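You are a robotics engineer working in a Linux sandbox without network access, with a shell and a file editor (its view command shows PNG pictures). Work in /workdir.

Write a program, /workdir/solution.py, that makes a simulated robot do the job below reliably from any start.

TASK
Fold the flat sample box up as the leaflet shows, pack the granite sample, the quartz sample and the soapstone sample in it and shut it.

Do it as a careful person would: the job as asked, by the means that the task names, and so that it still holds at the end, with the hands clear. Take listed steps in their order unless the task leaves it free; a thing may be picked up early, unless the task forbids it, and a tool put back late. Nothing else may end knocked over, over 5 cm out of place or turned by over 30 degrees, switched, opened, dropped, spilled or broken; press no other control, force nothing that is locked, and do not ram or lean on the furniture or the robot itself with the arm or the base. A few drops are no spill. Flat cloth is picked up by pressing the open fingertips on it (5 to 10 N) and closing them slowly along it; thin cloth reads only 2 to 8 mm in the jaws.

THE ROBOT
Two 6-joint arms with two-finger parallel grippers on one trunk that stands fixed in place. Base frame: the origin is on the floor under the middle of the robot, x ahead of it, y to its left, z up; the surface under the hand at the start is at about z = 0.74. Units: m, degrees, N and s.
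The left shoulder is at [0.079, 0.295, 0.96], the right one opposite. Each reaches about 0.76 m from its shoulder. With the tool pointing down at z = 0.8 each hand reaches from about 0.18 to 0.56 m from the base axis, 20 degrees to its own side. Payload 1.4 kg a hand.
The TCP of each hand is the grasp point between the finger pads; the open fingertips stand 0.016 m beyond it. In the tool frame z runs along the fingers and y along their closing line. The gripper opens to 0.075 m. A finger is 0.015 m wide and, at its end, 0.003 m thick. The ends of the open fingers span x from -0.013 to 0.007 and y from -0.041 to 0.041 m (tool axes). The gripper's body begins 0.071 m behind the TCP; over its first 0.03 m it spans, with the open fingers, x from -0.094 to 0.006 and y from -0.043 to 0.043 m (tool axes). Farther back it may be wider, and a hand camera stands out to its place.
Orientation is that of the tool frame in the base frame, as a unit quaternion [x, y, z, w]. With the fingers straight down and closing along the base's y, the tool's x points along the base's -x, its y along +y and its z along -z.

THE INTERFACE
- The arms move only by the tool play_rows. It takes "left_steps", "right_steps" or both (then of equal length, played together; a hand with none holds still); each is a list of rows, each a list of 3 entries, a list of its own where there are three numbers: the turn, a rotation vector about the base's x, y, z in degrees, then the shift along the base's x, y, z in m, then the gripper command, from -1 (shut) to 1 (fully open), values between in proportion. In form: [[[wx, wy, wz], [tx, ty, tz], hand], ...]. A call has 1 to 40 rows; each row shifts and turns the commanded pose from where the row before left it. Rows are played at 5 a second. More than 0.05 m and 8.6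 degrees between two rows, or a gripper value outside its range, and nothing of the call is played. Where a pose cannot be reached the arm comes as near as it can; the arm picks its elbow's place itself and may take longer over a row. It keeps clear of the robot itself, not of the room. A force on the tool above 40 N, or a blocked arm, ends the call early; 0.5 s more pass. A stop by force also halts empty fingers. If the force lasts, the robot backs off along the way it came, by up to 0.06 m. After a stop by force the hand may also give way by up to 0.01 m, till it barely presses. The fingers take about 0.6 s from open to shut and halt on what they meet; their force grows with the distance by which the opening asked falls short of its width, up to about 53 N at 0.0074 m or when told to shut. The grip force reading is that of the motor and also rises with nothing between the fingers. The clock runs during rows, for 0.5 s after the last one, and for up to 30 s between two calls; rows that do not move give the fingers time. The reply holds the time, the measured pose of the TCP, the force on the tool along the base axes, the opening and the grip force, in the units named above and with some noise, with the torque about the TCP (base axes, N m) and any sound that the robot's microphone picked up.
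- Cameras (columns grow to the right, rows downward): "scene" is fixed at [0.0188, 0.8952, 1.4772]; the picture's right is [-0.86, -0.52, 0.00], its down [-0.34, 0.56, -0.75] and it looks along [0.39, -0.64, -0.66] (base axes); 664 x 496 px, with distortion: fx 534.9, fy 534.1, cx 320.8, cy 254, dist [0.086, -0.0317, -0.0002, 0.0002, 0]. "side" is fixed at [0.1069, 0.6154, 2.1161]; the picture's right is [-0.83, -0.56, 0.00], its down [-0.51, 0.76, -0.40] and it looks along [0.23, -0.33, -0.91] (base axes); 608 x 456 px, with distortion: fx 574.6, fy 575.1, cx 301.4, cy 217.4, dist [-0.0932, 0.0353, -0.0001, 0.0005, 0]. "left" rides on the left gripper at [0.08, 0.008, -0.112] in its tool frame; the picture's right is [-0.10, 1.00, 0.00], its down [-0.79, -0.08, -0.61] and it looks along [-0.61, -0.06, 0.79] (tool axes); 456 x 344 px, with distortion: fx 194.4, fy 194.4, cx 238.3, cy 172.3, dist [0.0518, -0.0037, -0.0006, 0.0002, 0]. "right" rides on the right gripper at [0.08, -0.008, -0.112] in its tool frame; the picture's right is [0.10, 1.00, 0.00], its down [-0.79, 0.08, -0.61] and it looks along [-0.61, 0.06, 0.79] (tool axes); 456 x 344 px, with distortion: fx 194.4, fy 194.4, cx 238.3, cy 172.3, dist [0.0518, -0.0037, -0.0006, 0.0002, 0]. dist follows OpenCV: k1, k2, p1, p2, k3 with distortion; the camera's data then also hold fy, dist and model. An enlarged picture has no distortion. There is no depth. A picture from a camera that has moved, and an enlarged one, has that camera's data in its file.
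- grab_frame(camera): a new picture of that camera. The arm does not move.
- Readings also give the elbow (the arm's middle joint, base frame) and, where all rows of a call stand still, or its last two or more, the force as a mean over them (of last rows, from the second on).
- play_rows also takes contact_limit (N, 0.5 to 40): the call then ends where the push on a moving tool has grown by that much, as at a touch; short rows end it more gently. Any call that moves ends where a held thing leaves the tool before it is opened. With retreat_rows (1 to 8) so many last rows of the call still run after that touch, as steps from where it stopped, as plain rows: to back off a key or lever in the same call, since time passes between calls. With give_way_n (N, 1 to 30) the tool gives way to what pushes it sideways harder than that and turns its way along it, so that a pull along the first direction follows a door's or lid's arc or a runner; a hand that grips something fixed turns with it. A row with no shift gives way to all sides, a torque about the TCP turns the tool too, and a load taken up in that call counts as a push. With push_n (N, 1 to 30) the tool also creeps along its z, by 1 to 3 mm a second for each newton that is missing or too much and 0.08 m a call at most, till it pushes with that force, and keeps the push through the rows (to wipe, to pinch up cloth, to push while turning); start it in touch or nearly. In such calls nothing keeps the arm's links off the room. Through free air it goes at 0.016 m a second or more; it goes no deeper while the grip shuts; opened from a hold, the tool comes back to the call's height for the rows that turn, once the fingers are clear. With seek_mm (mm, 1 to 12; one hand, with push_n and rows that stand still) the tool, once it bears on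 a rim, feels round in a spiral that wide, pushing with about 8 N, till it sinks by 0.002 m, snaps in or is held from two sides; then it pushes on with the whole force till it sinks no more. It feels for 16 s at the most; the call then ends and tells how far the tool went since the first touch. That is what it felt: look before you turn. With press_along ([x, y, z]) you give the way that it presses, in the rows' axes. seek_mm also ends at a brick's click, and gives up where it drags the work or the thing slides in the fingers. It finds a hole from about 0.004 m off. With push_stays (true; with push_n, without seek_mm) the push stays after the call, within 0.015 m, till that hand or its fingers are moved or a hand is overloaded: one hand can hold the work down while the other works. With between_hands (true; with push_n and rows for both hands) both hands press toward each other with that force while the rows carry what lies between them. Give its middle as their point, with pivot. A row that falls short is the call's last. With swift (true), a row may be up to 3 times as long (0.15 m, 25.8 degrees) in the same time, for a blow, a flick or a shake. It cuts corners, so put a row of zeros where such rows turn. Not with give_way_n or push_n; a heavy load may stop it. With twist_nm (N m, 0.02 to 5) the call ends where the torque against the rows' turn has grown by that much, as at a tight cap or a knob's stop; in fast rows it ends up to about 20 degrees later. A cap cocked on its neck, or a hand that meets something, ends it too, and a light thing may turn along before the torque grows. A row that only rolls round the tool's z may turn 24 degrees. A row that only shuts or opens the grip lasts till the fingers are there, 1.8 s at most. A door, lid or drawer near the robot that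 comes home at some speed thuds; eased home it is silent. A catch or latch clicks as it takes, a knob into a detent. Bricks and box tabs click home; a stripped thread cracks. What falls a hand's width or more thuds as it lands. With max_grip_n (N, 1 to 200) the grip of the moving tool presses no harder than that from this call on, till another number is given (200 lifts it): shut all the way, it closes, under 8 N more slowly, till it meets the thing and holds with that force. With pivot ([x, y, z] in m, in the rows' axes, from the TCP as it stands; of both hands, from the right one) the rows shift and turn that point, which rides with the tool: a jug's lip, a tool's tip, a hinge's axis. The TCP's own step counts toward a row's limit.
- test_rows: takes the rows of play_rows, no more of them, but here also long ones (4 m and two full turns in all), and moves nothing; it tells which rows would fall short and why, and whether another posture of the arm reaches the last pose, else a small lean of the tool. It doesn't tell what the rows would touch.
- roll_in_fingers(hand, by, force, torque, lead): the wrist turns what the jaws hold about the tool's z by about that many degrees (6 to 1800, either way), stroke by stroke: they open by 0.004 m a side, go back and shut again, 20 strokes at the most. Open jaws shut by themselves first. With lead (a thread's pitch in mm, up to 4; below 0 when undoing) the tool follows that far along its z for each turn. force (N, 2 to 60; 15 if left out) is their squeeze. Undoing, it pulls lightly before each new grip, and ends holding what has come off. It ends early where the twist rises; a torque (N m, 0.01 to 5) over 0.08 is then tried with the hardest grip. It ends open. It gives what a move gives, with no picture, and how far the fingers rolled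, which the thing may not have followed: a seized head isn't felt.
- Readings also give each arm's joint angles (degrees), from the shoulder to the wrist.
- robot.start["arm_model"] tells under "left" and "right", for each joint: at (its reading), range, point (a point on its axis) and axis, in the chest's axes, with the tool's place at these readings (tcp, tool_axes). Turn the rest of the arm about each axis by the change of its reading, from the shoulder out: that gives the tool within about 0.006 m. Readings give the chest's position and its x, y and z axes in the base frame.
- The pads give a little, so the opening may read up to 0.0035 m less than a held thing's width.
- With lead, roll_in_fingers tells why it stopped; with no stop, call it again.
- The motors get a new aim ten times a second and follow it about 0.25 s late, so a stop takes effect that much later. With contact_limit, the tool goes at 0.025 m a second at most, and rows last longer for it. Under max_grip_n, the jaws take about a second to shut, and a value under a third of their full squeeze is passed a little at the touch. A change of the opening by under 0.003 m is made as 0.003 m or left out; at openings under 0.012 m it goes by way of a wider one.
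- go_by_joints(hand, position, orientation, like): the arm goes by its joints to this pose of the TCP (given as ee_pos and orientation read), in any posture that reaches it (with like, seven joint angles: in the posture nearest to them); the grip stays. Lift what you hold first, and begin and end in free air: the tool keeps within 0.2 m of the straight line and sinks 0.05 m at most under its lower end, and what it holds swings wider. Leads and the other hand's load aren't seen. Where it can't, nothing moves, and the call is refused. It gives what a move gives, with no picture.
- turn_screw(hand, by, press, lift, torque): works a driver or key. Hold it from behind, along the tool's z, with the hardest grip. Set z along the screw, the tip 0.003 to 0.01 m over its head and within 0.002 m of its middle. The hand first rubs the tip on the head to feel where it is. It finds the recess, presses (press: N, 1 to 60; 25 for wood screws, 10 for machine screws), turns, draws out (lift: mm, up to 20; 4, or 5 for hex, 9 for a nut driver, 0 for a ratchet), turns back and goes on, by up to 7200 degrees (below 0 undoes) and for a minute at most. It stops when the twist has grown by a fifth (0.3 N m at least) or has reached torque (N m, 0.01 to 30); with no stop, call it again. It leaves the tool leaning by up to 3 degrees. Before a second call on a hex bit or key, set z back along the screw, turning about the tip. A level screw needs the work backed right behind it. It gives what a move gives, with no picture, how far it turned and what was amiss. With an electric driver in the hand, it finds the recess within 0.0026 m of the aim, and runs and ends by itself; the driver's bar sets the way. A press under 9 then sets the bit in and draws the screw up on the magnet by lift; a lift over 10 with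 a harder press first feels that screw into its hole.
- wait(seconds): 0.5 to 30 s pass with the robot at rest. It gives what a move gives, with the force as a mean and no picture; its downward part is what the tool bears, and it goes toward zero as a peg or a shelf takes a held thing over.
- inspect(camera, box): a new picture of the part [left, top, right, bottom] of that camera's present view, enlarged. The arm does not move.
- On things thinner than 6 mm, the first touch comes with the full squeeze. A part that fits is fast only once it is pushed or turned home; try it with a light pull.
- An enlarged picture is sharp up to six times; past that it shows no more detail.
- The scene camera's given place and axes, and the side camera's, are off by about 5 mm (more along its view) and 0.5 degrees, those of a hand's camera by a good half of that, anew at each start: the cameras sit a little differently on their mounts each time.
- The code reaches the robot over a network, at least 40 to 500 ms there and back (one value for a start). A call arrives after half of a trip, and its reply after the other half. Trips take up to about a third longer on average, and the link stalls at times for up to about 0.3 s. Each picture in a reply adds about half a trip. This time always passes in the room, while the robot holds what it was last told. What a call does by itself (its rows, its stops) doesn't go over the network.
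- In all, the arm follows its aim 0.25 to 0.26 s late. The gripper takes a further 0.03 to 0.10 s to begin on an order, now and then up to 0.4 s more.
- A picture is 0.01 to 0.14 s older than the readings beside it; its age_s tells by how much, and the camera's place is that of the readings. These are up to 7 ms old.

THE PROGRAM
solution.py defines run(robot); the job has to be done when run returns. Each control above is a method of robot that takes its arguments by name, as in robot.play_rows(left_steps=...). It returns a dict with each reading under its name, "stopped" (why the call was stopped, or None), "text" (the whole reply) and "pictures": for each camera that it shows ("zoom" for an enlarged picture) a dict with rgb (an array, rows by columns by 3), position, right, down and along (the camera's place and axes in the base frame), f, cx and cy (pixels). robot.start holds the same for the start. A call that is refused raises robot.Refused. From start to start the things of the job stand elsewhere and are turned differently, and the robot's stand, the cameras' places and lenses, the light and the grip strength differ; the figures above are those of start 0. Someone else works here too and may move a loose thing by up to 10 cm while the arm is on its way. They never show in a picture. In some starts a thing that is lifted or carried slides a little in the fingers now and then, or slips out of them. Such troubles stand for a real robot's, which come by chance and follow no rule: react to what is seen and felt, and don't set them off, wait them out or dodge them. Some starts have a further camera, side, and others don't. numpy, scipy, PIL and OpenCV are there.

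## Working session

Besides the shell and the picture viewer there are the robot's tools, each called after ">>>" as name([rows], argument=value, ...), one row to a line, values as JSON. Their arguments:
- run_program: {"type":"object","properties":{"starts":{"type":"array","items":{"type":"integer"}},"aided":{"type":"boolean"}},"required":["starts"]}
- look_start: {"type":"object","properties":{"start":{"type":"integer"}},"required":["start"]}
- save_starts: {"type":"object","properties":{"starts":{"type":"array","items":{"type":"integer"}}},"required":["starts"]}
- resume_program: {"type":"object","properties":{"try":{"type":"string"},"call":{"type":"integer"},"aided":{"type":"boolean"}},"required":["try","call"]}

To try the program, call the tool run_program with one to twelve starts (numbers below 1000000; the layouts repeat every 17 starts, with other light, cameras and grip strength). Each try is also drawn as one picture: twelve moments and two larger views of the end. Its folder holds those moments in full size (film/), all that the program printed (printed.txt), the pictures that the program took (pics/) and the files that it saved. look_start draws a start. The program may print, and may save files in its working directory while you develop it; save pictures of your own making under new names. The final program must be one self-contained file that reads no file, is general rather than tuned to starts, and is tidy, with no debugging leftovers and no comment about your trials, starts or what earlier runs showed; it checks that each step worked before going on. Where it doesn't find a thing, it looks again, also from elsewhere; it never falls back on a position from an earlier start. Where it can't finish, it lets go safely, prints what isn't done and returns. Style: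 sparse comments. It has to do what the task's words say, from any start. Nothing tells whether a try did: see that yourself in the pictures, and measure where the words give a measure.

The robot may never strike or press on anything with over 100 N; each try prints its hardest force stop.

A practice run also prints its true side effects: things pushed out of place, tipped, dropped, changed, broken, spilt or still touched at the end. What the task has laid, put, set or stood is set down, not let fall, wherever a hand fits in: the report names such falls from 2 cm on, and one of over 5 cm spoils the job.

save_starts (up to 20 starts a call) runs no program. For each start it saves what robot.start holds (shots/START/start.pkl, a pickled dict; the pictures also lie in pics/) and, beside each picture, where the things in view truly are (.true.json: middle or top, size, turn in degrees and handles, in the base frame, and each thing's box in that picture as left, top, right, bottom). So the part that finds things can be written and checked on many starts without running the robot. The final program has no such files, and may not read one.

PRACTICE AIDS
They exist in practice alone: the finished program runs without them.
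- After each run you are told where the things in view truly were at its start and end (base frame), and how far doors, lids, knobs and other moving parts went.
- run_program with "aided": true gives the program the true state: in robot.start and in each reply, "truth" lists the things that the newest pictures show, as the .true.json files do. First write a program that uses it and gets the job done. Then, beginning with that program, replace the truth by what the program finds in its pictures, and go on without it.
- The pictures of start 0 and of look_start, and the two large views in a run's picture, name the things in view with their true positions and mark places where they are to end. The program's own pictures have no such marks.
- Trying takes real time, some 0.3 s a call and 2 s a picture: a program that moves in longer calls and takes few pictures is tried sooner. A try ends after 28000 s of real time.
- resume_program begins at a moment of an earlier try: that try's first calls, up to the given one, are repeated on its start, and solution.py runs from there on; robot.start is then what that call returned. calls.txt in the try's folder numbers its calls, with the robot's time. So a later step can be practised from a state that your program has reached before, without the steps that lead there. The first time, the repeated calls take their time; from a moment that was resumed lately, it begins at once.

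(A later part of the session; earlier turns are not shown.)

```bash
cd /workdir; cat src/i_ways.py src/k_job.py
```

```text
# ---------------------------------------------------------------- finger paths, in the box's frame

PROP, PROPPED = .04, .0955
SPRING = (13, 170), (0, 97)     # bend given, angle kept


class Lever:
    """One finger pins the parent panel while the other takes the free edge round the crease."""
    TILT = 35

    def __init__(self, box, name, stance, rest):
        along, self.skew, self.k = stance
        self.pivot, self.axis, self.out = box.hinge(name)
        self.depth, self.rest = .0428 if name in SIDE else .034, rest
        self.inset = min(self.depth + .003, OPEN - .006 - self.depth * cos(max(rest - 6, 0)))
        self.pin = self.pivot + self.axis * along - self.out * self.inset + Z * THICK / 2
        self.tilt = max(self.chord(rest)[0] - 21, -2.3)

    def reach(self):
        """The farthest bend. The hand turns with the edge, which slides on the pad only once it stands steep to it."""
        angle = next((a for a in range(60, 120) if self.shape(a)[0] >= self.TILT), 120)
        return 170 if angle - self.TILT >= 61 else angle

    def reached(self, way, gap):
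        """The bend that an opening tells of, allowing for the pinning finger having crept."""
        self.inset = max((self.pivot - way.p - way.R @ fingertip(-self.k, gap)) @ self.out, .02)
        return min(range(60, 176), key=lambda angle: abs(self.shape(angle)[1] - gap))

    def chord(self, angle):
        """Slope and length of the line from the pinning finger to the free edge."""
        x = self.inset + self.depth * cos(angle) + THICK / 2 * sin(angle)
        z = self.depth * sin(angle) - THICK / 2 * (1 + cos(angle))
        return np.degrees(np.arctan2(z, x)), np.hypot(x, z)

    def shape(self, angle):
        """Tilt and opening of the jaws that hold the panel at an angle."""
        slope, length = self.chord(angle)
        tilt = min(self.TILT, self.tilt + slope - self.chord(self.rest)[0])
        if angle > 90 + tilt:
            return tilt, (self.inset * sin(angle) + THICK / 2 * (1 + cos(angle))) / sin(angle - tilt)
        return tilt, length * cos(slope - tilt)

    def way(self, tilt, gap, up=0., press=0., seat=0., lift=0 * Z, pull=0.):
        R = rot(self.axis, tilt) @ rot(self.out, self.skew) @ frame(-Z, self.k * self.out)
        x = .007 * np.sign(-R[2, 0]) * min(1, abs(self.skew) / 3)
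        inner, outer = fingertip(-self.k, gap, x), fingertip(self.k, gap, x)
        return Way(R, self.pin + Z * (up + .003 * max(sin(tilt), 0)), at=inner, gap=gap,
                   pushes=[(inner, -Z * press - lift), (outer, lift - Z * seat - self.out * pull)])

    def bent(self, angle, squeezing=False):
        share = min(1, (angle - self.rest) / (5 + .6 * self.rest))
        way = self.way(*self.shape(angle), press=22, lift=rot(self.axis, angle) @ Z * 6 * share,
                       pull=np.interp(angle, (60, 130), (7, 3)) * share)
        way.gap = 0 if squeezing else way.gap - np.interp(angle, (70, 110), (.006, 0))
        return way


def pinch_way(box, name, u, v, heading, k, gap):
    """The jaws on both faces of a panel, pointing along it."""
    R = box.Rs[PANEL[name]]
    return Way(frame(R @ [cos(heading), sin(heading), 0], k * R[:, 2]), box.on(name, u, v), gap=gap)


def wall_way(box, stance, gap):
    wall, v, skew, k = stance
    return pinch_way(box, wall, SIDE[wall] * .134, v, 90 + SIDE[wall] * 90 + skew, k, gap)


def ear_ways(box, name, lean, angles):
    """One finger takes an ear round and squeezes it against its wall, which the other backs."""
    wall = name.split()[0]
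    inward, out = -SIDE[wall] * box.u, box.v * (-1 if 'front' in name else 1)
    k = -np.sign(frame(-Z, inward)[:, 0] @ out)
    R = rot(box.u, lean) @ frame(-Z, k * inward)
    root = box.folded({wall: 86}).on(wall, SIDE[wall] * .125, .0786 * (out @ box.v))
    ways = []
    for a in angles:
        across = .036 * sin(a) + .002 * (a > 90)
        gap = max(0, across + np.interp(a, (120, 155), (.01, .002)))
        push = (inward * cos(a) - out * sin(a)) * np.interp(a, (0, 60, 120, 150), (0, 1.3, 1.3, 0))
        ways.append(Way(R, root + inward * across + out * .036 * cos(a), at=[0, k * gap / 2, .004], gap=gap,
                        pushes=[(fingertip(k, gap), push)]))
    return ways


def front_axes(box, stance, tilt):
    skew, k = stance
    return rot(box.u, tilt) @ rot(box.v, skew) @ frame(-Z, k * box.v)


def front_way(box, stance, v, z, tilt, gap, inward=0., up=0., ask=None):
    """The outer fingertip at a place (mm) before the front wall."""
    at = fingertip(-stance[1], gap / 1000)
    return Way(front_axes(box, stance, tilt), box.at(0, v / 1000, z / 1000), at=at,
               gap=(gap if ask is None else ask) / 1000, pushes=[(at, box.v * inward + Z * up)])


def prop_way(box, stance, u=PROPPED, press=17):
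    """One finger pins the floor; the other, outside a side wall, has its pad at u and holds that wall upright."""
    wall, v, lean, k = stance
    R = rot(box.v, -2 * SIDE[wall]) @ rot(box.u, -lean) @ frame(-Z, k * SIDE[wall] * box.u)
    gap = u - PROP
    at = fingertip(-k, gap, foremost(R, -Z)[0])
    return Way(R, box.at(SIDE[wall] * PROP, v, THICK), at=at, gap=gap, pushes=[(at, -Z * press)])


LIFT = [(-179, .6, 12, 55, 0, -6), (-173, .6, 12, 55, 6, -6), (-173, 1, 12, 55, 5, 0), (-172, 8, 14, 55, 5, .6),
        (-169, 20, 18, 55, 4.8, .6), (-160, 38, 22, 55, 4.5, .3), (-146, 55, 24, 55, 4, .3), (-131, 66, 24, 55, 3.5, .5)]
LEAVE = [(-150, 62, 24, 55, 1, 0), (-165, 70, 24, 55, 0, 0), (-200, 75, 24, 55, 0, 0)]

# Angles of front, top and inner wall; tilt; pushes across and along the inner wall; play of the jaws; backing push.
ROLL = np.array([(10, 1, 1, 35, 0, 0, -9, 0), (41, 3, 3, 35, 1.8, .5, -9, 0), (62, 6, 5, 22, 2.4, .5, -9, 0),
                 (87, 7, 6, 7, 2.8, .5, -9, 0), (90, 16, 12, 6, 6, .8, -9, 0), (90, 34, 12, 8, 6.2, 1, 0, 0),
                 (90, 56, 12, 12, 6, .5, 8, 0), (90, 78, 13, 14, 7, -.5, 8, 0), (90, 86, 26, 10, 9, 0, 3, 1.5),
                 (90, 88, 48, 5, 8, 0, 0, 5), (90, 90, 68, 3, 8, 0, -1, 9), (90, 90, 90, 3, 9, 0, -2, 10)])


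def roll_way(box, stance, front, top, inner, tilt, across, along, play, backing):
    """The inner finger takes the inner wall up and over, the outer one backs the front wall."""
    k, shaped = stance[1], box.folded({'front': front, 'top': top, 'inner': inner})
    _, d, n = shaped.Rs[PANEL['inner']].T
    p = shaped.on('inner', 0, -.1628, -THICK / 2 - .0102 * max(0, sin(min(98 - tilt - front - top - inner, 90))))
    apex = shaped.on('front', 0, -.1253, -THICK / 2)
    back = np.interp(top + inner, (80, 100), (.003, 0))
    gap = np.clip(((p - apex) @ box.v - back + play / 1000) / cos(tilt), 0, OPEN)
    at = fingertip(k, gap + 2 * back)
    return Way(front_axes(box, stance, tilt), p, at=at, gap=gap,
               pushes=[(at, n * across + d * along), (fingertip(-k, gap) - Z * max(0, (apex - p)[2]), box.v * backing)])


def roll_keys(front, curl):
    """The rolling motion, taken up where the front wall and the curl of its two creases now stand."""
    totals = ROLL[:, :3].sum(1)
    keys = []
    for total in np.arange(front + curl, 274, 4.5):
        key = np.array([np.interp(total, totals, column) for column in ROLL.T])
        if key[1] + key[2] < curl:
            key[:3] = total - curl, curl / 2, curl / 2
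        key[4:6] *= min(1, (total - front - curl) / 14)
        keys.append(key)
    return keys


def horn_way(box, lean, press=0., inward=0., up=0.):
    """Both fingertips on top of the front wall; their flat side guides the flap in."""
    at = np.array([-.007, 0, TIP])
    return Way(rot(box.u, lean) @ frame(-Z, box.u), box.at(0, -.0785, .0468 + up), at=at, gap=.04,
               pushes=[(at, -Z * press), (X * .007, box.v * inward)])


def stone_way(stone, stance, gap, up=0., press=0.):
    k, tilt = stance
    y = k * np.array([cos(stone.yaw), sin(stone.yaw), 0])
    R = rot(y, tilt) @ frame(-Z, y)
    return Way(R, stone.p + Z * (.004 + up), at=foremost(R, -Z) * (X + Z), gap=gap, pushes=[(0 * Z, -Z * press)])


def swing_way(box, stance, angle, gap, pull=0.):
    """The flap pinched, with the lid swung up about the foot of the back wall."""
    u, skew, k = stance
    flap = box.angle['flap'] + np.interp(angle, (0, 40, 100), (8, 4, -14))
    way = pinch_way(box.folded({'back': angle * .93, 'lid': angle * .07, 'flap': flap}), 'flap', u, .306, skew - 90, k, gap)
    r = unit(way.p - box.at(u, .0815))
    return way.pushing(0 * Z, (np.cross(box.u, r) * 1.3 + r) * pull * min(1, angle / 12))


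SWEEP = [(185, 85, 0, 0), (150, 85, -.3, .2), (115, 84, -1.6, 0), (84, 82, -3, 0), (53, 80, -4, -1.5), (20, 79, -3, -2),
         (-10, 79, -2, -1.5)]


def sweep_way(box, stance, v, z, back, up, tilt=60):
    """The shut fingers at a place (mm) on the back of the lid."""
    u, heading, k = stance
    d = rot(Z, heading) @ -box.v
    R = frame(d * sin(tilt) - Z * cos(tilt), np.cross(Z, d)) @ rot(Z, 90 * k)
    at = foremost(R, np.cross(box.u, box.R @ [0, v - 81.5, z - 30]) * .003) * (Y + Z)
    return Way(R, box.at(u, v / 1000, z / 1000), at=at, gap=0, pushes=[(at, box.R @ [0, back, up])])
# ---------------------------------------------------------------- the job

LOOKOUTS = (('right', 5, NEAR), ('left', 30, NEAR), ('left', 25, FAR), ('left', -5, FAR), ('left', -30, FAR),
            ('left', -25, NEAR), ('left', -60, NEAR), ('right', 25, FAR), ('right', 50, NEAR))
LID_FOLDS = {'left wing': (86, 95), 'right wing': (86, 95), 'flap': (46, 55)}     # least angle, angle aimed at
ANYWHERE = grid(np.arange(.2, .65, .025), np.arange(-.15, .5, .025), [TABLE]), np.arange(-180, 180, 8)
BENCH = .383, .318, -178
BERTHS = .055, -.055, 0
CARRY = TABLE + .043


class Job(Folder):

    def __init__(self, robot):
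        super().__init__(robot)
        for name in SIDE:
            self.world.fit_mount(self.view(name, robot.start['pictures'][name]), self.hands[name].gap)
        self.room, self.stones, self.tours = None, {}, 0

    def tour(self):
        """Pictures of the whole table from both hands and the fixed cameras, a little differently each time."""
        views, offset = [], (0, 9, -9)[self.tours % 3]
        self.tours += 1
        for name, turn, pitch in (*LOOKOUTS, ('right', PARKING['right'] - offset, NEAR)):
            hand, start = self.hands[name], self.hands[name].posture
            way = np.radians([turn + offset, *pitch, 90, 0]) - start
            steps = [*np.linspace(0, 1, int(abs(way).max() / .08) + 2)[1:], 1, 1, 1, 1]
            if not self.play({name: [(hand.command(start + way * t), OPEN) for t in steps]}, pace=.045, turn=8):
                raise Trouble('the %s hand was stopped on its way' % name)
            if len(views) < len(LOOKOUTS):
                views.append(self.picture(name))
        return views + self.pictures(self.fixed, grid((.2, .8), (-.4, .7), [TABLE]))

    def locate(self, views, centres, yaws):
        """Find the box anew among the given places and turns."""
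        p, yaw = find_card(views, self.box, centres, yaws)
        poses = [(p, yaw)] + [(p + .135 * rot(Z, yaw) @ Y, yaw + 180)] * (len(yaws) > 30)
        trials = [self.world.trial(views, self.shapes, self.world.near(views, *pose)) for pose in poses]
        log('locate', ['%.2f' % t[0] for t in trials])  #dbg
        if not (self.world.accept(views, max(trials, key=lambda trial: trial[0])) and self.world.update(views)):
            raise Trouble('the box is not to be found')

    def survey(self):
        first = [] if self.tours else [self.view(name, picture) for name, picture in self.robot.start['pictures'].items()]
        views = first + self.tour()
        for name in {view.name for view in views}:
            own = [view for view in views if view.name == name]
            colour = table_colour(own)
            if colour is None:
                views = [view for view in views if view.name != name]
            else:
                self.tables[name] = colour
                for view in own:
                    view.table = colour
        self.locate(views, *ANYWHERE)
        self.room = Room(views, self.box)
        self.find_samples(views)

    def find_samples(self, views):
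        places = grid(np.arange(.2, .72, .006), np.arange(-.42, .56, .006), [TABLE + .008])
        found = [s for s in find_stones(views, places[self.room.distance(places, True) > .01], range(0, 180, 10)) if s.score > .47]
        found = [refine_stone(views, stone, .008) or stone for stone in found[:4]]
        unlike = {(name, stone): stone.unlike(name, views) for name in TINTS for stone in found}
        picks = itertools.permutations(found + [None] * (len(TINTS) - len(found)), len(TINTS))
        best = min(picks, key=lambda pick: sum(unlike.get(pair, 0) for pair in zip(TINTS, pick)))
        self.stones = {name: stone for name, stone in zip(TINTS, best) if stone}
        log_stones(self, found)  #dbg

    def recover(self):
        """After a setback: find the box again, and what now stands around it."""
        if self.room is None:
            return
        box, steps = self.box, np.arange(-.13, .131, .02)
        for name in NAMES[1:]:
            self.world.loosen(5 + PANEL[name], np.radians(3))
        for name in SIDE:
            self.park(name)
        views = self.tour()
        try:
            self.locate(views, box.p + grid(steps, steps, [0]), box.yaw + np.arange(-48, 49, 8))
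        except Trouble:
            self.locate(views, *ANYWHERE)
        if self.front_shape()[0] < 45:
            self.review(views, [*SIDE, *EARS])
        self.room = Room(views, self.box)
        self.find_samples(views)

    # ------------------------------------------------------------ bringing the blank to where both hands can work

    def crowding(self, box, poses, margin=.03):
        """How closely things, or the table's near edge, press on the card at each pose (x, y, yaw)."""
        Q = (box.rim()[RIM_HINGE == 0][::2] - box.p) @ box.R
        c, s = cos(poses[:, 2:]), sin(poses[:, 2:])
        P = np.stack([poses[:, :1] + c * Q[:, 0] - s * Q[:, 1], poses[:, 1:2] + s * Q[:, 0] + c * Q[:, 1],
                      TABLE + Q[:, 2] + 0 * c], -1)
        return (np.maximum(1 - self.room.distance(P) / margin, 0) ** 3 + np.clip(.15 - P[..., 0], 0, .05)).sum(1)

    def choose_bench(self, room_for, slack):
        """A pose with the lid toward the right hand that gives room for a fold; None if the present one will do."""
        box = self.box
        poses = np.vstack([np.r_[box.p[:2], box.yaw % 360 - 360],
                           grid(np.arange(.335, .42, .012), np.arange(.27, .39, .012), np.arange(-188, -166, 4))])
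        costs = self.crowding(box, poses, .02) / 3 + (((poses - BENCH) / (.08, .1, 30)) ** 2).sum(1)
        if costs[0] < .6 and room_for(box) > .5:
            return None
        costs[0] -= slack
        best = -9, 0
        for i in np.argsort(costs)[:90]:
            if .65 - costs[i] > best[0]:
                best = max(best, (min(room_for(box.placed(poses[i], poses[i, 2])), .65) - costs[i], i))
        log('bench', fmt(poses[best[1]], 3), '%.2f cost %.2f' % (best[0] + costs[best[1]], costs[best[1]]), 'stay' * (not best[1]))  #dbg
        return poses[best[1]] if (abs(poses[best[1]] - poses[0]) > (.007, .007, 2.5)).any() else None

    def route(self, box, goal):
        """Poses that slide the box to the goal, keeping it off the other things."""
        step = np.array([.02, .02, 5])
        low = np.array([-5, -20, -36])
        shape = np.array([16, 26, 72])
        cells = grid(*[range(n) for n in shape]).astype(int)
        poses = goal + (cells + low) * step
        toll = 1 + 3 * self.crowding(box, poses) + 300 * np.maximum(.31 - poses[:, 0], 0)
        links = []
        for move in grid(*[(-1, 0, 1)] * 3).astype(int)[14:]:
            ends = (cells + move) % (99, 99, shape[2])
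            a = np.flatnonzero((ends < shape).all(1))
            b = np.ravel_multi_index(ends[a].T, shape)
            links.append((norm(move * (1, 1, .8)) * (toll[a] + toll[b]), a, b))
        cost, a, b = (np.concatenate(column) for column in zip(*links))
        before = csgraph.dijkstra(csr_matrix((cost, (a, b)), shape=(len(cells),) * 2), False,
                                  np.ravel_multi_index(-low, shape), True)[1]
        here = np.r_[box.p[:2], box.yaw]
        path, i = [here], norm(wrap(poses - here) / step).argmin()
        while before[i] >= 0:
            i = before[i]
            path.append(path[-1] + wrap(poses[i] - path[-1]))
        path = np.array(path + [path[-1] + wrap(goal - path[-1])] * (len(path) == 1))
        path[1:-1] = (path[:-2] + path[1:-1] + path[2:]) / 3
        return path

    def plan_drag(self, boxes):
        """The grip on a standing side wall that takes the box farthest along its route."""
        best = 0, None, None, 0
        walls = [wall for wall in SIDE if boxes[0].angle[wall] > 65]
        for name, stance in itertools.product(SIDE, itertools.product(walls, (0, .035, -.035), (0, 18, -18), (1, -1))):
            other, count, least = self.parked(OTHER[name]), 0, 1
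            for box in boxes:
                worth = self.rate(name, [wall_way(box, stance, .02)], [box], other, .25)
                if worth <= .25:
                    break
                count, least = count + 1, min(least, worth)
            value = count + 2 * least - abs(stance[1]) * 30 - abs(stance[2]) / 15 + 3 * (count == len(boxes))
            if count > 1 and value > best[0]:
                best = value, name, stance, count
        return best[1:]

    def place_box(self, room_for):
        for leg in range(10):
            box, bench = self.box, self.choose_bench(room_for, .15 + .1 * leg)
            if bench is None:
                return
            boxes = [box.placed(pose, pose[2]) for pose in self.route(box, bench)]
            name, stance, count = self.plan_drag(boxes)
            log('drag', name, stance, count, len(boxes), fmt(wrap(np.r_[box.p[:2], box.yaw] - bench), 3))  #dbg
            if name is None:
                return
            self.drag(name, stance, boxes[:count])

    def drag(self, name, stance, boxes):
        self.park(OTHER[name])
        self.travel(name, wall_way(self.box, stance, .035).moved(Z * .05))
        self.look(name, loose=2)
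        self.glide(name, wall_way(self.box, stance, .035))
        self.jaws(name, 0, max_grip_n=35)
        if not .0005 < self.hands[name].gap < .006:
            raise Trouble('the wall is not in the fingers')
        self.follow({name: [wall_way(box, stance, 0) for box in boxes[1:] + boxes[-1:]]}, pace=.015, turn=4)
        self.jaws(name, .035, max_grip_n=200)
        asked, here = wall_way(boxes[-1], stance, 0), self.here(name)
        turn = np.degrees(rlog(here.R @ asked.R.T)[2])
        self.world.put(here.p + rot(Z, turn) @ (boxes[-1].p - asked.p), boxes[-1].yaw + turn, .012, 5)
        self.withdraw(name)
        self.look(name, 'scene', 'side')

    def raise_sides(self):
        for name in sorted(SIDE, key=lambda name: -self.plan_crease(self.box, name)[0]):
            if max(self.box.angle[wall] for wall in SIDE) > 65 and self.plan_crease(self.box, name)[0] < .7:
                self.place_box(lambda box: self.plan_crease(box, name)[0])
            self.crease(name, 76, 85)

    # ------------------------------------------------------------ the samples

    def berth_of(self, stone):
        """The berth in the box that a stone lies in, if any."""
        u, v, _ = (stone.p - self.box.p) @ self.box.R
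        straight = abs(wrap(stone.yaw - self.box.yaw, 180)) < 12
        return next((berth for berth in BERTHS if straight and abs(u - berth) < .013 and abs(v) < .03), None)

    def plan_carry(self, name, stone, goals):
        """The best grip and path from a stone to one of the goals, each a list of places to pass."""
        box, options = self.box, []
        for stops in goals:
            places = [np.r_[s.p[:2], s.yaw] for s in [stone, *stops]]
            path = []
            for a, b in zip(places, places[1:]):
                path += list(np.linspace(a, b, int(max(norm(b[:2] - a[:2]) / .02, abs(b[2] - a[2]) / 7)) + 2)[1:])
            path = [Stone(np.r_[x, y, CARRY], yaw) for x, y, yaw in path]
            for stance in itertools.product((1, -1), (0, 10, -10, 20, -20, 28, -28)):
                ways = [stone_way(stone, stance, .064, up) for up in (0, .06)]
                ways += [stone_way(s, stance, .045) for s in path[3::4] + stops[-1:]]
                options.append((abs(stance[1]) / 70 + len(path) / 200, name, ways, (stance, stops[-1], path)))
        return self.choose(options, [box])

    def plan_berthing(self, stone, berth):
        box, goals = self.box, []
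        u, v, _ = (stone.p - box.p) @ box.R
        gates = [(0, .008)] if abs(u) < .1 and abs(v) < .08 else [(0, .17), (0, .008)]
        turn = wrap(box.yaw - stone.yaw, 180)
        for yaw in stone.yaw + turn + np.array([0, -180 * np.sign(turn)]):
            goals.append([Stone(box.at(*gate, THICK), yaw) for gate in gates + [(berth, .008)]])
        return self.plan_carry('left', stone, goals)

    def plan_relay(self, stone, berth):
        """A carry by the right hand on to the flat lid, where the left hand can take the stone."""
        box = self.box
        turns = wrap(box.yaw - stone.yaw + np.array([0, 30, -30, 60, -60]), 180)
        spots = [Stone(box.at(0, v, THICK), stone.yaw + turn) for v in (.21, .24) for turn in turns]
        goals = [[spot] for spot in spots if self.plan_berthing(spot, berth)[0] > .3]
        return self.plan_carry('right', stone, goals)

    def sight_stone(self, name, sample, reach=.016):
        """Correct a sample's place by the hand's own camera."""
        stone = refine_stone([self.picture(name)], self.stones[sample], reach, 15)
        log_stone(self, sample, stone)  #dbg
        if stone is None or stone.score < .35:
            raise Trouble('the %s sample is not where it was' % sample)
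        self.stones[sample] = stone
        return stone

    def carry(self, sample, name, stance, goal, path):
        hand = self.hands[name]

        def keep(ways, **options):
            self.work(name, ways, **options)
            if not .035 < hand.gap < .048:
                raise Trouble('the %s sample is not in the fingers' % sample)

        self.park(OTHER[name])
        self.travel(name, stone_way(self.stones[sample], stance, .066, .065))
        stone = self.sight_stone(name, sample)
        self.settle(name, stone_way(stone, stance, .066, .035), .0015)
        stone.p[2] = TABLE
        self.glide(name, stone_way(stone, stance, .066), pace=.01)
        stone.p[2] += np.clip((self.here(name).p - stone_way(stone, stance, 0).p)[2] - .003, 0, 1)
        state(self, name, '  support %.1f' % ((stone.p[2] - TABLE) * 1000))  #dbg
        if stone.p[2] > TABLE + .02:
            raise Trouble('the fingers do not get down beside the %s sample' % sample)
        self.follow({name: [stone_way(stone, stance, .066)] * 2})
        self.jaws(name, 0)
        keep([stone_way(stone, stance, 0, up, -2.3 * min(1, up / .01)) for up in np.linspace(0, CARRY - stone.p[2], 5)[1:]])
        keep([stone_way(s, stance, 0, 0, -2.3) for s in path])
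        keep([stone_way(goal, stance, 0, up, -2.3) for up in (.03, .022, .014, .008, .004, 0)], pace=.008)
        keep([stone_way(goal, stance, 0, 0, 4)] * 2)
        state(self, name, '  down')  #dbg
        self.jaws(name, .05, rows=2)
        self.follow({name: [stone_way(goal, stance, .05)]})
        self.withdraw(name, Z * .07)
        self.stones[sample] = goal
        self.sight_stone(name, sample)

    def pack(self):
        for sample in TINTS:
            if sample not in self.stones:
                raise Trouble('the %s sample is not to be found' % sample)
            if self.berth_of(self.stones[sample]) is not None:
                continue
            taken = [self.berth_of(stone) for stone in self.stones.values()]
            berth = next(berth for berth in BERTHS if berth not in taken)
            worth, name, plan, _ = self.plan_berthing(self.stones[sample], berth)
            if worth < .3:
                value, name, relay, _ = self.plan_relay(self.stones[sample], berth)
                log('relay', sample, '%.2f %.2f' % (worth, value), relay and relay[0])  #dbg
                if value > worth:
                    need(value, 'take the %s sample' % sample)
                    self.carry(sample, 'right', *relay)
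                    worth, name, plan, _ = self.plan_berthing(self.stones[sample], berth)
            log('berth', sample, '%.2f' % worth, plan and plan[0])  #dbg
            need(worth, 'pack the %s sample' % sample)
            self.carry(sample, 'left', *plan)
            self.look('left', 'scene')
        if any(self.berth_of(stone) is None for stone in self.stones.values()):
            raise Trouble('a sample lies askew in the box')

    def crease_lid(self):
        for name, angles in LID_FOLDS.items():
            self.crease(name, *angles)

    def steps(self):
        """What is to be done, how, and how much room a pose of the box gives for it."""
        def shutting(box):
            horn = self.rate('left', [horn_way(box, 42, 18), horn_way(box, 4, 18)], [box.folded({'back': 48, 'lid': 0})])
            return min(self.plan_sweep(box)[0], horn)

        return [('find the blank', self.survey, None),
                ('raise the side walls', self.raise_sides, None),
                ('fold the ears in', self.fold_ears, lambda box: self.plan_ears(box, EARS)[0]),
                ('fold the front wall', self.fold_front, lambda box: self.plan_front(box)[0]),
                ('pack the samples', self.pack, lambda box: 1),
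                ("fold the lid's wings and flap", self.crease_lid,
                 lambda box: min(self.plan_crease(box, name)[0] for name in LID_FOLDS)),
                ('raise the lid', self.raise_lid, lambda box: min(self.plan_swing(box)[0], shutting(box))),
                ('shut the lid', self.shut_lid, lambda box: min(shutting(box) * 3, 1))]

    def undone(self, step):
        """Whether a setback has undone an earlier step that can still be done again."""
        if self.front_shape()[0] >= 45:
            return False
        if step == self.raise_sides:
            return min(self.box.angle[wall] for wall in SIDE) < 60
        return step == self.fold_ears and bool(self.loose_ears())

    def attempt(self, steps):
        """Do the last of these steps."""
        for again in range(6):
            try:
                if again:
                    self.recover()
                for _, step, room_for in steps:
                    if step == steps[-1][1] or self.undone(step):
                        if room_for:
                            self.place_box(room_for)
                        step()
                return
            except (Trouble, self.robot.Refused) as trouble:
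                log('TROUBLE', trouble)  #dbg
                on_trouble(self, trouble)  #dbg
                self.let_go()
                reason = trouble
        raise Trouble(reason)


def run(robot):
    job = Job(robot)
    steps = job.steps()
    for i in range(len(steps)):
        try:
            job.attempt(steps[:i + 1])
        except Trouble as trouble:
            print('Not done: %s (%s).' % (', '.join(what for what, *_ in steps[i:]), trouble))
            return
    print('The samples are packed and the box is shut.')
```

```bash
cd /workdir; cat src/j_fold.py
```

```text
# ---------------------------------------------------------------- folding

FRONTS = [{'front': f, 'top': c / 2, 'inner': c / 2} for f in range(0, 91, 10) for c in (0, 15, 40, 65, 90, 115, 145, 180)]
LOCKED = {'front': 90, 'top': 88, 'inner': 92, 'left': 90, 'right': 90, 'left front ear': 90, 'right front ear': 90}
SHUT = {'back': 88, 'lid': 93, 'flap': 85, 'left wing': 90, 'right wing': 90}
AJAR = {'back': 53, 'lid': 48, 'flap': 52}
LIDS = [{'back': back, 'lid': lid} for back in range(48, 89, 10) for lid in range(3, 94, 10)]


def need(worth, what):
    if worth < -.3:
        raise Trouble('there is no room to ' + what)


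class Folder(Worker):
    """The single folds. The left hand folds; the right one pins the card and sweeps the lid over."""

    def plan_crease(self, box, name):
        options = []
        for hand, stance in itertools.product(SIDE, itertools.product((0, .025, -.025), (0, 8, -8, 16, -16), (1, -1))):
            ways = [Lever(box, name, stance, rest).bent(angle) for rest, angle in ((0, 0), (14, 72), (60, 160))]
            options.append((abs(stance[0]) * 3 + abs(stance[1]) / 50, hand, ways, stance))
        return self.choose(options, [box.folded({name: angle}) for angle in (0, 72, 150)])

    def crease(self, name, least, aim):
        """Overbend a panel in stages until it stays at the angle aimed at."""
        if self.box.angle[name] >= least:
            return
        worth, hand, stance, _ = self.plan_crease(self.box, name)
        log('crease', name, hand, stance, '%.2f' % worth)  #dbg
        need(worth, 'fold the ' + name)
        self.park(OTHER[hand])
        self.travel(hand, Lever(self.box, name, stance, 0).way(0, OPEN, up=.07))
        self.look(hand, loose=2)
        self.shapes = bends(name)
        full = np.interp(aim, *SPRING[::-1])
        for _ in range(9):
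            rest = max(self.box.angle[name], 0)
            if rest >= least:
                return self.withdraw(hand)
            goal = 36 if rest < 9 else min(full, Lever(self.box, name, stance, rest).reach())
            reached = self.bend(hand, name, stance, rest, goal)
            for ear in EARS:
                if ear.startswith(name) and reached > 135:
                    self.world.expect(ear, min(self.box.angle[ear], (138 - reached) * .9), 6)
            self.check((hand, 'scene'), {name: max(rest, np.interp(reached, *SPRING))}, 3 if reached > 110 else 5)
            lack = aim - self.box.angle[name]
            if goal >= full and reached > full - 10 and lack < 25:
                least -= 2 * (full >= 170 and rest > 75)
                full = min(full + lack, 170)
        raise Trouble('the %s does not stay folded' % name)

    def bend(self, name, panel, stance, rest, goal):
        hand, lever = self.hands[name], Lever(self.box, panel, stance, rest)
        self.glide(name, lever.way(lever.tilt, OPEN, up=.015))
        self.look(name)
        lever = Lever(self.box, panel, stance, rest)
        seat = 7 * (rest < 9)
        self.settle(name, lever.way(lever.tilt, OPEN, up=.004), .0015)
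        self.work(name, [lever.way(lever.tilt, OPEN, press=3, seat=.4 * seat), lever.way(lever.tilt, OPEN, press=20, seat=seat)],
                  pace=.01)
        angle = rest
        if rest < 9:
            pry_log(self, name, panel, lever, angle)  #dbg
            # A flat panel is lifted by its edge, through the friction of a light squeeze.
            self.jaws(name, 0, max_grip_n=14)
            slack = max(hand.gap - lever.shape(rest)[1], -.005)
            pry_log(self, name, panel, lever, angle)  #dbg
            while angle < goal - 4 and hand.gap > lever.shape(angle)[1] + slack - .007:
                if not self.follow({name: [lever.bent(a, True) for a in angle + np.arange(1.5, 10, 1.5)]}, pace=.01):
                    break
                angle += 9
                pry_log(self, name, panel, lever, angle)  #dbg
        else:
            angles = np.linspace(rest, goal, int((goal - rest) / 3) + 2)
            for part in [angles] if goal < 110 else [angles[:-7], angles[-7:], [goal] * 8]:
                if not self.follow({name: [lever.bent(a) for a in part]}, pace=.01, max_grip_n=14):
                    break
                angle = part[-1] if goal < 110 else lever.reached(self.here(name), hand.gap)
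        state(self, name, '  bend %s %.0f->%.0f' % (panel, rest, angle), panel)  #dbg
        tilt = lever.shape(angle)[0]
        gaps = np.linspace(hand.gap, OPEN, int((OPEN - hand.gap) / .012) + 2)[1:]
        self.work(name, [lever.way(tilt, gap, press=14) for gap in gaps]
                  + [lever.way(tilt, OPEN, press=3), lever.way(tilt, OPEN, up=.015)], max_grip_n=200)
        hand.trim *= 0
        return angle

    def plan_ears(self, box, names):
        """Worth, the lean for each ear, and the right hand's pose on the lid."""
        best = -9, None, None
        for away in (0, 12, 24):
            worth, leans, ways = 1 - away / 100, {}, []
            for name in names:
                angles = min(box.angle[name], 0) - 30, 50, 105, 155
                choices = (away,) if 'back' in name else (0, 12, -12, -24)
                options = [(abs(lean) / 150, 'left', ear_ways(box, name, lean, angles), lean) for lean in choices]
                value, _, leans[name], path = self.choose(options, [box.folded({name: a}) for a in angles])
                worth, ways = min(worth, value), ways + path
            if worth > best[0]:
                value, hold = self.plan_hold('right', box, grid((-.04, 0, .04), (.22, .245, .27)), (0, 12, 24, 36), .07, 20,
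                                             self.swept('left', ways))
                best = max(best, (min(worth, value), leans, hold), key=lambda plan: plan[0])
        return best

    def loose_ears(self):
        return [name for name in EARS if self.box.angle[name] < 78]

    def fold_ears(self):
        names = self.loose_ears()
        if not names:
            return
        worth, leans, hold = self.plan_ears(self.box, names)
        log('ears', leans, '%.2f' % worth)  #dbg
        need(worth, 'fold the ears')
        self.park('left')
        self.pin('right', hold)
        for name in names:
            self.fold_ear(name, leans[name])
        self.travel('left', self.lookout('left', -12))
        views = [self.picture('left')]
        self.park('left')
        self.unpin()
        self.world.disturb()
        self.review(views + self.pictures(self.fixed, self.box.folded(dict.fromkeys(EARS, 0)).rim()), [*SIDE, *EARS])
        if self.loose_ears():
            raise Trouble('an ear does not stay folded')

    def fold_ear(self, name, lean):
        self.travel('left', ear_ways(self.box, name, lean, [self.box.angle[name] - 32])[0].moved(Z * .055))
        self.shapes = bends(name)
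        self.look('left', shapes=self.shapes)
        for goal in (154, 162, 168, 168):
            box = self.box
            first = box.angle[name] - 32
            self.glide('left', ear_ways(box, name, lean, [first])[0].moved(Z * .055))
            self.settle('left', ear_ways(box, name, lean, [first])[0], .002)
            self.stroke('left', ear_ways(box, name, lean, np.linspace(first + 10, goal, 18)), every=6, most=6, gain=.6, pace=.012)
            state(self, 'left', '  ear %s' % goal, name, 'left', 'right')  #dbg
            self.call('wait', seconds=2)
            self.work('left', ear_ways(box, name, lean, np.linspace(145, 60, 7)))
            state(self, 'left', '  released', name, 'left', 'right')  #dbg
            self.withdraw('left', Z * .055)
            self.check(('left', 'scene'), {name: 86})
            if self.box.angle[name] >= 78:
                return
        raise Trouble('the %s does not stay folded' % name)

    def plan_front(self, box):
        """Worth, the left hand's stance, and the right hand's pose on the floor."""
        keys, options = ROLL[[0, 4, 7, 11]], []
        boxes = [box.folded(dict(zip(('front', 'top', 'inner'), angles))) for angles in [(0, 0, 0), *keys[:, :3]]]
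        for stance in itertools.product((0, 10, -10, 15), (1, -1)):
            ways = [front_way(box, stance, *LIFT[0])] + [roll_way(box, stance, *key) for key in keys]
            ways[1] = ways[1].moved(Z * .025 - box.v * .015)
            options.append((abs(stance[0]) / 100, 'left', ways, stance))
        worth, _, stance, ways = self.choose(options, boxes)
        options = [(abs(prop[2] - 38) / 150 + (prop[1] - .025) * 7, 'right', [prop_way(box, prop)], prop)
                   for prop in itertools.product(SIDE, (.025, .035, .045, .055), (32, 38, 44, 50), (1,))]
        value, _, prop, _ = self.choose(options, [box], self.swept('left', ways))
        return min(worth, value), stance, prop

    def front_shape(self):
        angle = self.box.angle
        return angle['front'], angle['top'] + angle['inner']

    def front_locked(self):
        front, curl = self.front_shape()
        return front > 83 and curl > 168

    def fold_front(self):
        """Raise the front wall, roll the inner wall over the ears and press its tabs into the slots."""
        if not self.front_locked():
            worth, stance, prop = self.plan_front(self.box)
            log('front', stance, prop, '%.2f' % worth)  #dbg
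            need(worth, 'fold the front wall')
            self.park('left')
            self.prop_wall(prop)
            self.travel('left', front_way(self.box, stance, -190, 60, 12, 55))
            self.look('left')
            self.shapes = FRONTS
            for _ in range(3):
                if self.front_shape()[0] < 15:
                    self.lift_front(stance)
            if self.front_shape()[0] < 15:
                raise Trouble('the front wall does not come up')
            self.roll_front(stance)
            self.lock_front(stance)
            self.hold = 'right', prop_way(self.box, prop, PROP + OPEN, 4)
            self.follow({'right': [prop_way(self.box, prop, PROPPED, 8), self.hold[1]]})
            self.unpin()
        self.seat_front()

    def prop_wall(self, stance):
        """Pin the floor and hold a side wall upright, as a stop for the front wall."""
        wide = PROP + OPEN
        self.travel('right', prop_way(self.box, stance, wide).moved(Z * .055))
        self.look('right')
        box = self.box
        way = prop_way(box, stance, wide)
        self.settle('right', way.moved(Z * .008), .0015)
        self.follow({'right': [way.moved(0 * Z), way, way]}, pace=.01)
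        self.follow({'right': [prop_way(box, stance, u) for u in (.108, .102, .098, PROPPED, PROPPED)]}, pace=.01)
        self.hold = 'right', prop_way(box, stance)
        self.world.expect(stance[0], 91, 2)
        state(self, 'right', '  propped', 'left', 'right')  #dbg

    def lift_front(self, stance):
        box = self.box
        self.glide('left', front_way(box, stance, -186, 25, 12, 55))
        self.look('left')
        box = self.box
        self.settle('left', front_way(box, stance, -180, 4, 12, 55), .001)
        keys = [LIFT[0]] * 3 + keyed(LIFT, (3, 3, 2, 2, 2, 3, 3))
        self.stroke('left', [front_way(box, stance, *key) for key in keys], every=3, gain=0, pace=.008)
        state(self, 'left', '  lifted', 'front', 'top', 'inner')  #dbg
        self.work('left', [front_way(box, stance, *key) for key in LEAVE])
        self.hands['left'].trim *= 0
        self.check(('left', 'scene'), {'front': 27, 'top': 1, 'inner': 1})

    def roll_front(self, stance):
        box, (front, curl) = self.box, self.front_shape()
        ways = [roll_way(box, stance, *key) for key in roll_keys(front, max(curl, 2))]
        toward = rot(-box.u, max(front + curl, 90)) @ Z
        self.glide('left', ways[0].moved(-toward * .018 + Z * .025))
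        self.settle('left', ways[0].moved(-toward * .012), .001)
        self.settle('left', ways[0].moved(-toward * .003), .001)
        self.stroke('left', ways[1:], pace=.008)

    def lock_front(self, stance):
        """Squeeze the double wall shut by small strokes, then draw the inner wall down with the pads."""
        box, hand, clicks = self.box, self.hands['left'], self.clicks

        def way(tilt, z, gap, ask=0., press=0.):
            return front_way(box, stance, -83.5, z, tilt, gap * 1000, up=-press, ask=ask * 1000)

        self.jaws('left', 0)
        for _ in range(6):
            state(self, 'left', '  squeezed', 'front', 'top', 'inner')  #dbg
            if not .0096 < hand.gap < .022:
                break
            self.work('left', [way(8, 15, hand.gap, press=4)] * 2)
            self.work('left', [way(5, 15, hand.gap + .003, hand.gap + .005)] * 2)
            self.settle('left', way(1, 8, hand.gap - .003, hand.asked), .001)
            self.work('left', [way(1, 8, .011)] * 2)
            self.jaws('left', 0, rows=5)
        if not .007 < hand.gap < .0105:
            raise Trouble('the inner wall does not come down')
        for again in range(4):
            if again:
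                self.work('left', [way(0, 8, .009)] * 2)
                self.jaws('left', .014, rows=4)
                self.settle('left', way(0, 17, .012, .014), .0015)
            self.jaws('left', 0, rows=10, max_grip_n=12)
            self.work('left', [way(0, 8, .009, press=press) for press in (10, 15, 20, 24, 28, 28, 28)])
            state(self, 'left', '  drawn', 'front', 'top', 'inner')  #dbg
            if self.clicks >= clicks + 2:
                break
        self.work('left', [way(0, 8, .009)] * 2)
        self.jaws('left', .022, rows=4, max_grip_n=200)
        self.withdraw('left', Z * .075)
        self.check(('left', 'scene'), LOCKED, 3)

    def seat_front(self):
        self.travel('left', horn_way(self.box, -5, up=.03))
        self.look('left')
        if self.front_locked():
            self.land('left', lambda box: horn_way(box, -5, 12))
            box = self.box
            self.follow({'left': [horn_way(box, -5, press) for press in (20, 27, 33, 33, 33, 33)]}, pace=.01)
            state(self, 'left', '  seated', 'front', 'top', 'inner')  #dbg
            self.follow({'left': [horn_way(box, -5, 10), horn_way(box, -5)]})
            self.withdraw('left')
            self.check(('left', 'scene'), LOCKED, 3)
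        if not self.front_locked():
            raise Trouble('the front wall does not stay locked')

    def plan_swing(self, box):
        angles = 0, 50, 98
        options = [(abs(stance[0]) * 3 + abs(stance[1]) / 100, 'left', [swing_way(box, stance, a, .003) for a in angles], stance)
                   for stance in itertools.product((0, .03, -.03), (0, 15, -15, 30, -30), (1, -1))]
        return self.choose(options, [box.folded({'back': a}) for a in angles])

    def raise_lid(self):
        """Take the lid by its flap and bend the back wall up, so that the lid stays raised."""
        if self.box.angle['back'] > 35:
            return
        worth, _, stance, _ = self.plan_swing(self.box)
        log('swing', stance, '%.2f' % worth)  #dbg
        need(worth, 'raise the lid')
        self.park('right')
        way = swing_way(self.box, stance, self.box.angle['back'], .035)
        self.travel('left', way.moved(-way.R[:, 2] * .045))
        self.look('left')
        box, first = self.box, max(self.box.angle['back'], 0)
        self.shapes = bends('back')
        self.settle('left', swing_way(box, stance, first, .035), .002)
        self.jaws('left', 0, max_grip_n=30)
        if self.hands['left'].gap < .001:
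            raise Trouble('the flap is not in the fingers')
        self.stroke('left', [swing_way(box, stance, a, 0, 1) for a in np.linspace(first + 4, 100, 25)],
                    every=5, most=1.5, gain=.3, pace=.015)
        state(self, 'left', '  swung', 'back', 'lid', 'flap')  #dbg
        self.call('wait', seconds=2)
        self.work('left', [swing_way(box, stance, a, 0, .3) for a in np.linspace(95, 52, 10)])
        self.jaws('left', .04, max_grip_n=200)
        self.withdraw('left', -self.here('left').R[:, 2] * .045)
        self.world.expect('back', 48, 5)
        self.travel('left', horn_way(box, 42, up=.04))
        self.check(('left', 'scene', 'side'), {'back': 48, 'lid': 3, 'flap': box.angle['flap']})
        if self.box.angle['back'] <= 35:
            raise Trouble('the lid does not stay raised')

    def plan_sweep(self, box):
        options = [(abs(stance[0] - .02) * 3 + abs(stance[1]) / 100, 'right', [sweep_way(box, stance, *key) for key in SWEEP[::3]], stance)
                   for stance in itertools.product((0, .02, .04), (0, -15, -25), (1, -1))]
        return self.choose(options, [box.folded({'back': back, 'lid': lid}) for back, lid in ((48, 0), (90, 0), (90, 70))])

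    def shut_lid(self):
        """The right hand sweeps the lid over; the flap slides down the left hand's fingers into the box."""
        worth, _, stance, _ = self.plan_sweep(self.box)
        log('sweep', stance, '%.2f' % worth)  #dbg
        need(worth, 'shut the lid')
        self.travel('left', horn_way(self.box, 42, up=.025))
        self.look('left', loose=2)
        self.land('left', lambda box: horn_way(box, 42, 18))
        self.hold = 'left', horn_way(self.box, 42, 18)
        state(self, 'left', '  horn set')  #dbg
        first = sweep_way(self.box, stance, *SWEEP[0])
        self.travel('right', first.moved(self.box.v * .07))
        self.glide('right', first)
        self.look('right', loose=.3)
        self.shapes = LIDS
        self.stroke('right', [sweep_way(self.box, stance, *key) for key in keyed(SWEEP, [3])], gain=.4, pace=.012)
        state(self, 'right', '  over', 'back', 'lid', 'flap', 'left wing', 'right wing')  #dbg
        self.hold = None
        self.expect(AJAR, 6)
        self.tuck(stance)
        self.park('right')
        self.withdraw('left')
        self.inspect_lid()

    def tuck(self, stance):
        box = self.box

        def both(lean, inward, z, press):
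            self.follow({'left': [horn_way(box, lean, 24, inward)] * 2, 'right': [sweep_way(box, stance, -15, z, -2, -press)] * 2},
                        pace=.01, turn=4)
            state(self, 'left', '  horn %d' % lean, 'back', 'lid', 'flap')  #dbg
            state(self, 'right', '       ')  #dbg
            return self.here('right').tip[2] - TABLE

        def lid(z, press):
            self.follow({'right': [sweep_way(box, stance, -15, z, -2, -press, 58)] * 2}, pace=.01)

        for key in ((32, 2, 78, 3), (22, 3.5, 76, 4), (12, 4.5, 74, 5), (4, 4.5, 72, 6)):
            high = both(*key)
        for press in (8, 10, 12, 14, 16):
            if both(4, 4.5, 64, press) < high - .012:
                break
        for key in ((12, 3, 60, 11), (22, 2, 58, 11), (28, 1, 56, 5)):
            low = both(*key)
        if low > .066:
            lid(75, 0)
            self.withdraw('right', Z * .05 + box.v * .1)
            raise Trouble('the flap does not go in')
        self.follow({'left': [horn_way(box, *key) for key in ((30, 12), (33, 5), (35, 0))]})
        self.withdraw('left', Z * .02 - box.v * .04)
        state(self, 'right', '  horn off', 'back', 'lid', 'flap')  #dbg
        for z, press in ((50, 6), (46.5, 10), (46.5, 15)):
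            lid(z, press)
        self.call('wait', seconds=2)
        lid(46.5, 0)
        self.withdraw('right')

    def inspect_lid(self):
        """The lid is shut if card covers the whole top and lies level."""
        self.expect(SHUT, 3)
        self.shapes = ()
        self.travel('left', self.lookout('left', -8))
        views = self.look('left', 'scene', 'side', loose=2)
        P = np.array([self.box.at(u, v, .047) for u, v in grid(np.linspace(-.075, .075, 12), np.linspace(-.055, .06, 8))])
        covers = [(view.read(view.cardness(), P) > 0).sum() / view.sees(P).sum() for view in views if view.sees(P).mean() > .5]
        log('  covers', fmt(covers, 2), '%.0f %.0f' % (self.box.angle['back'], self.box.angle['lid']))  #dbg
        self.park('left')
        if max(covers, default=0) < .8 or self.box.angle['back'] + self.box.angle['lid'] < 174:
            self.expect(AJAR, 6)
            self.shapes = LIDS
            raise Trouble('the lid does not stay shut')
```

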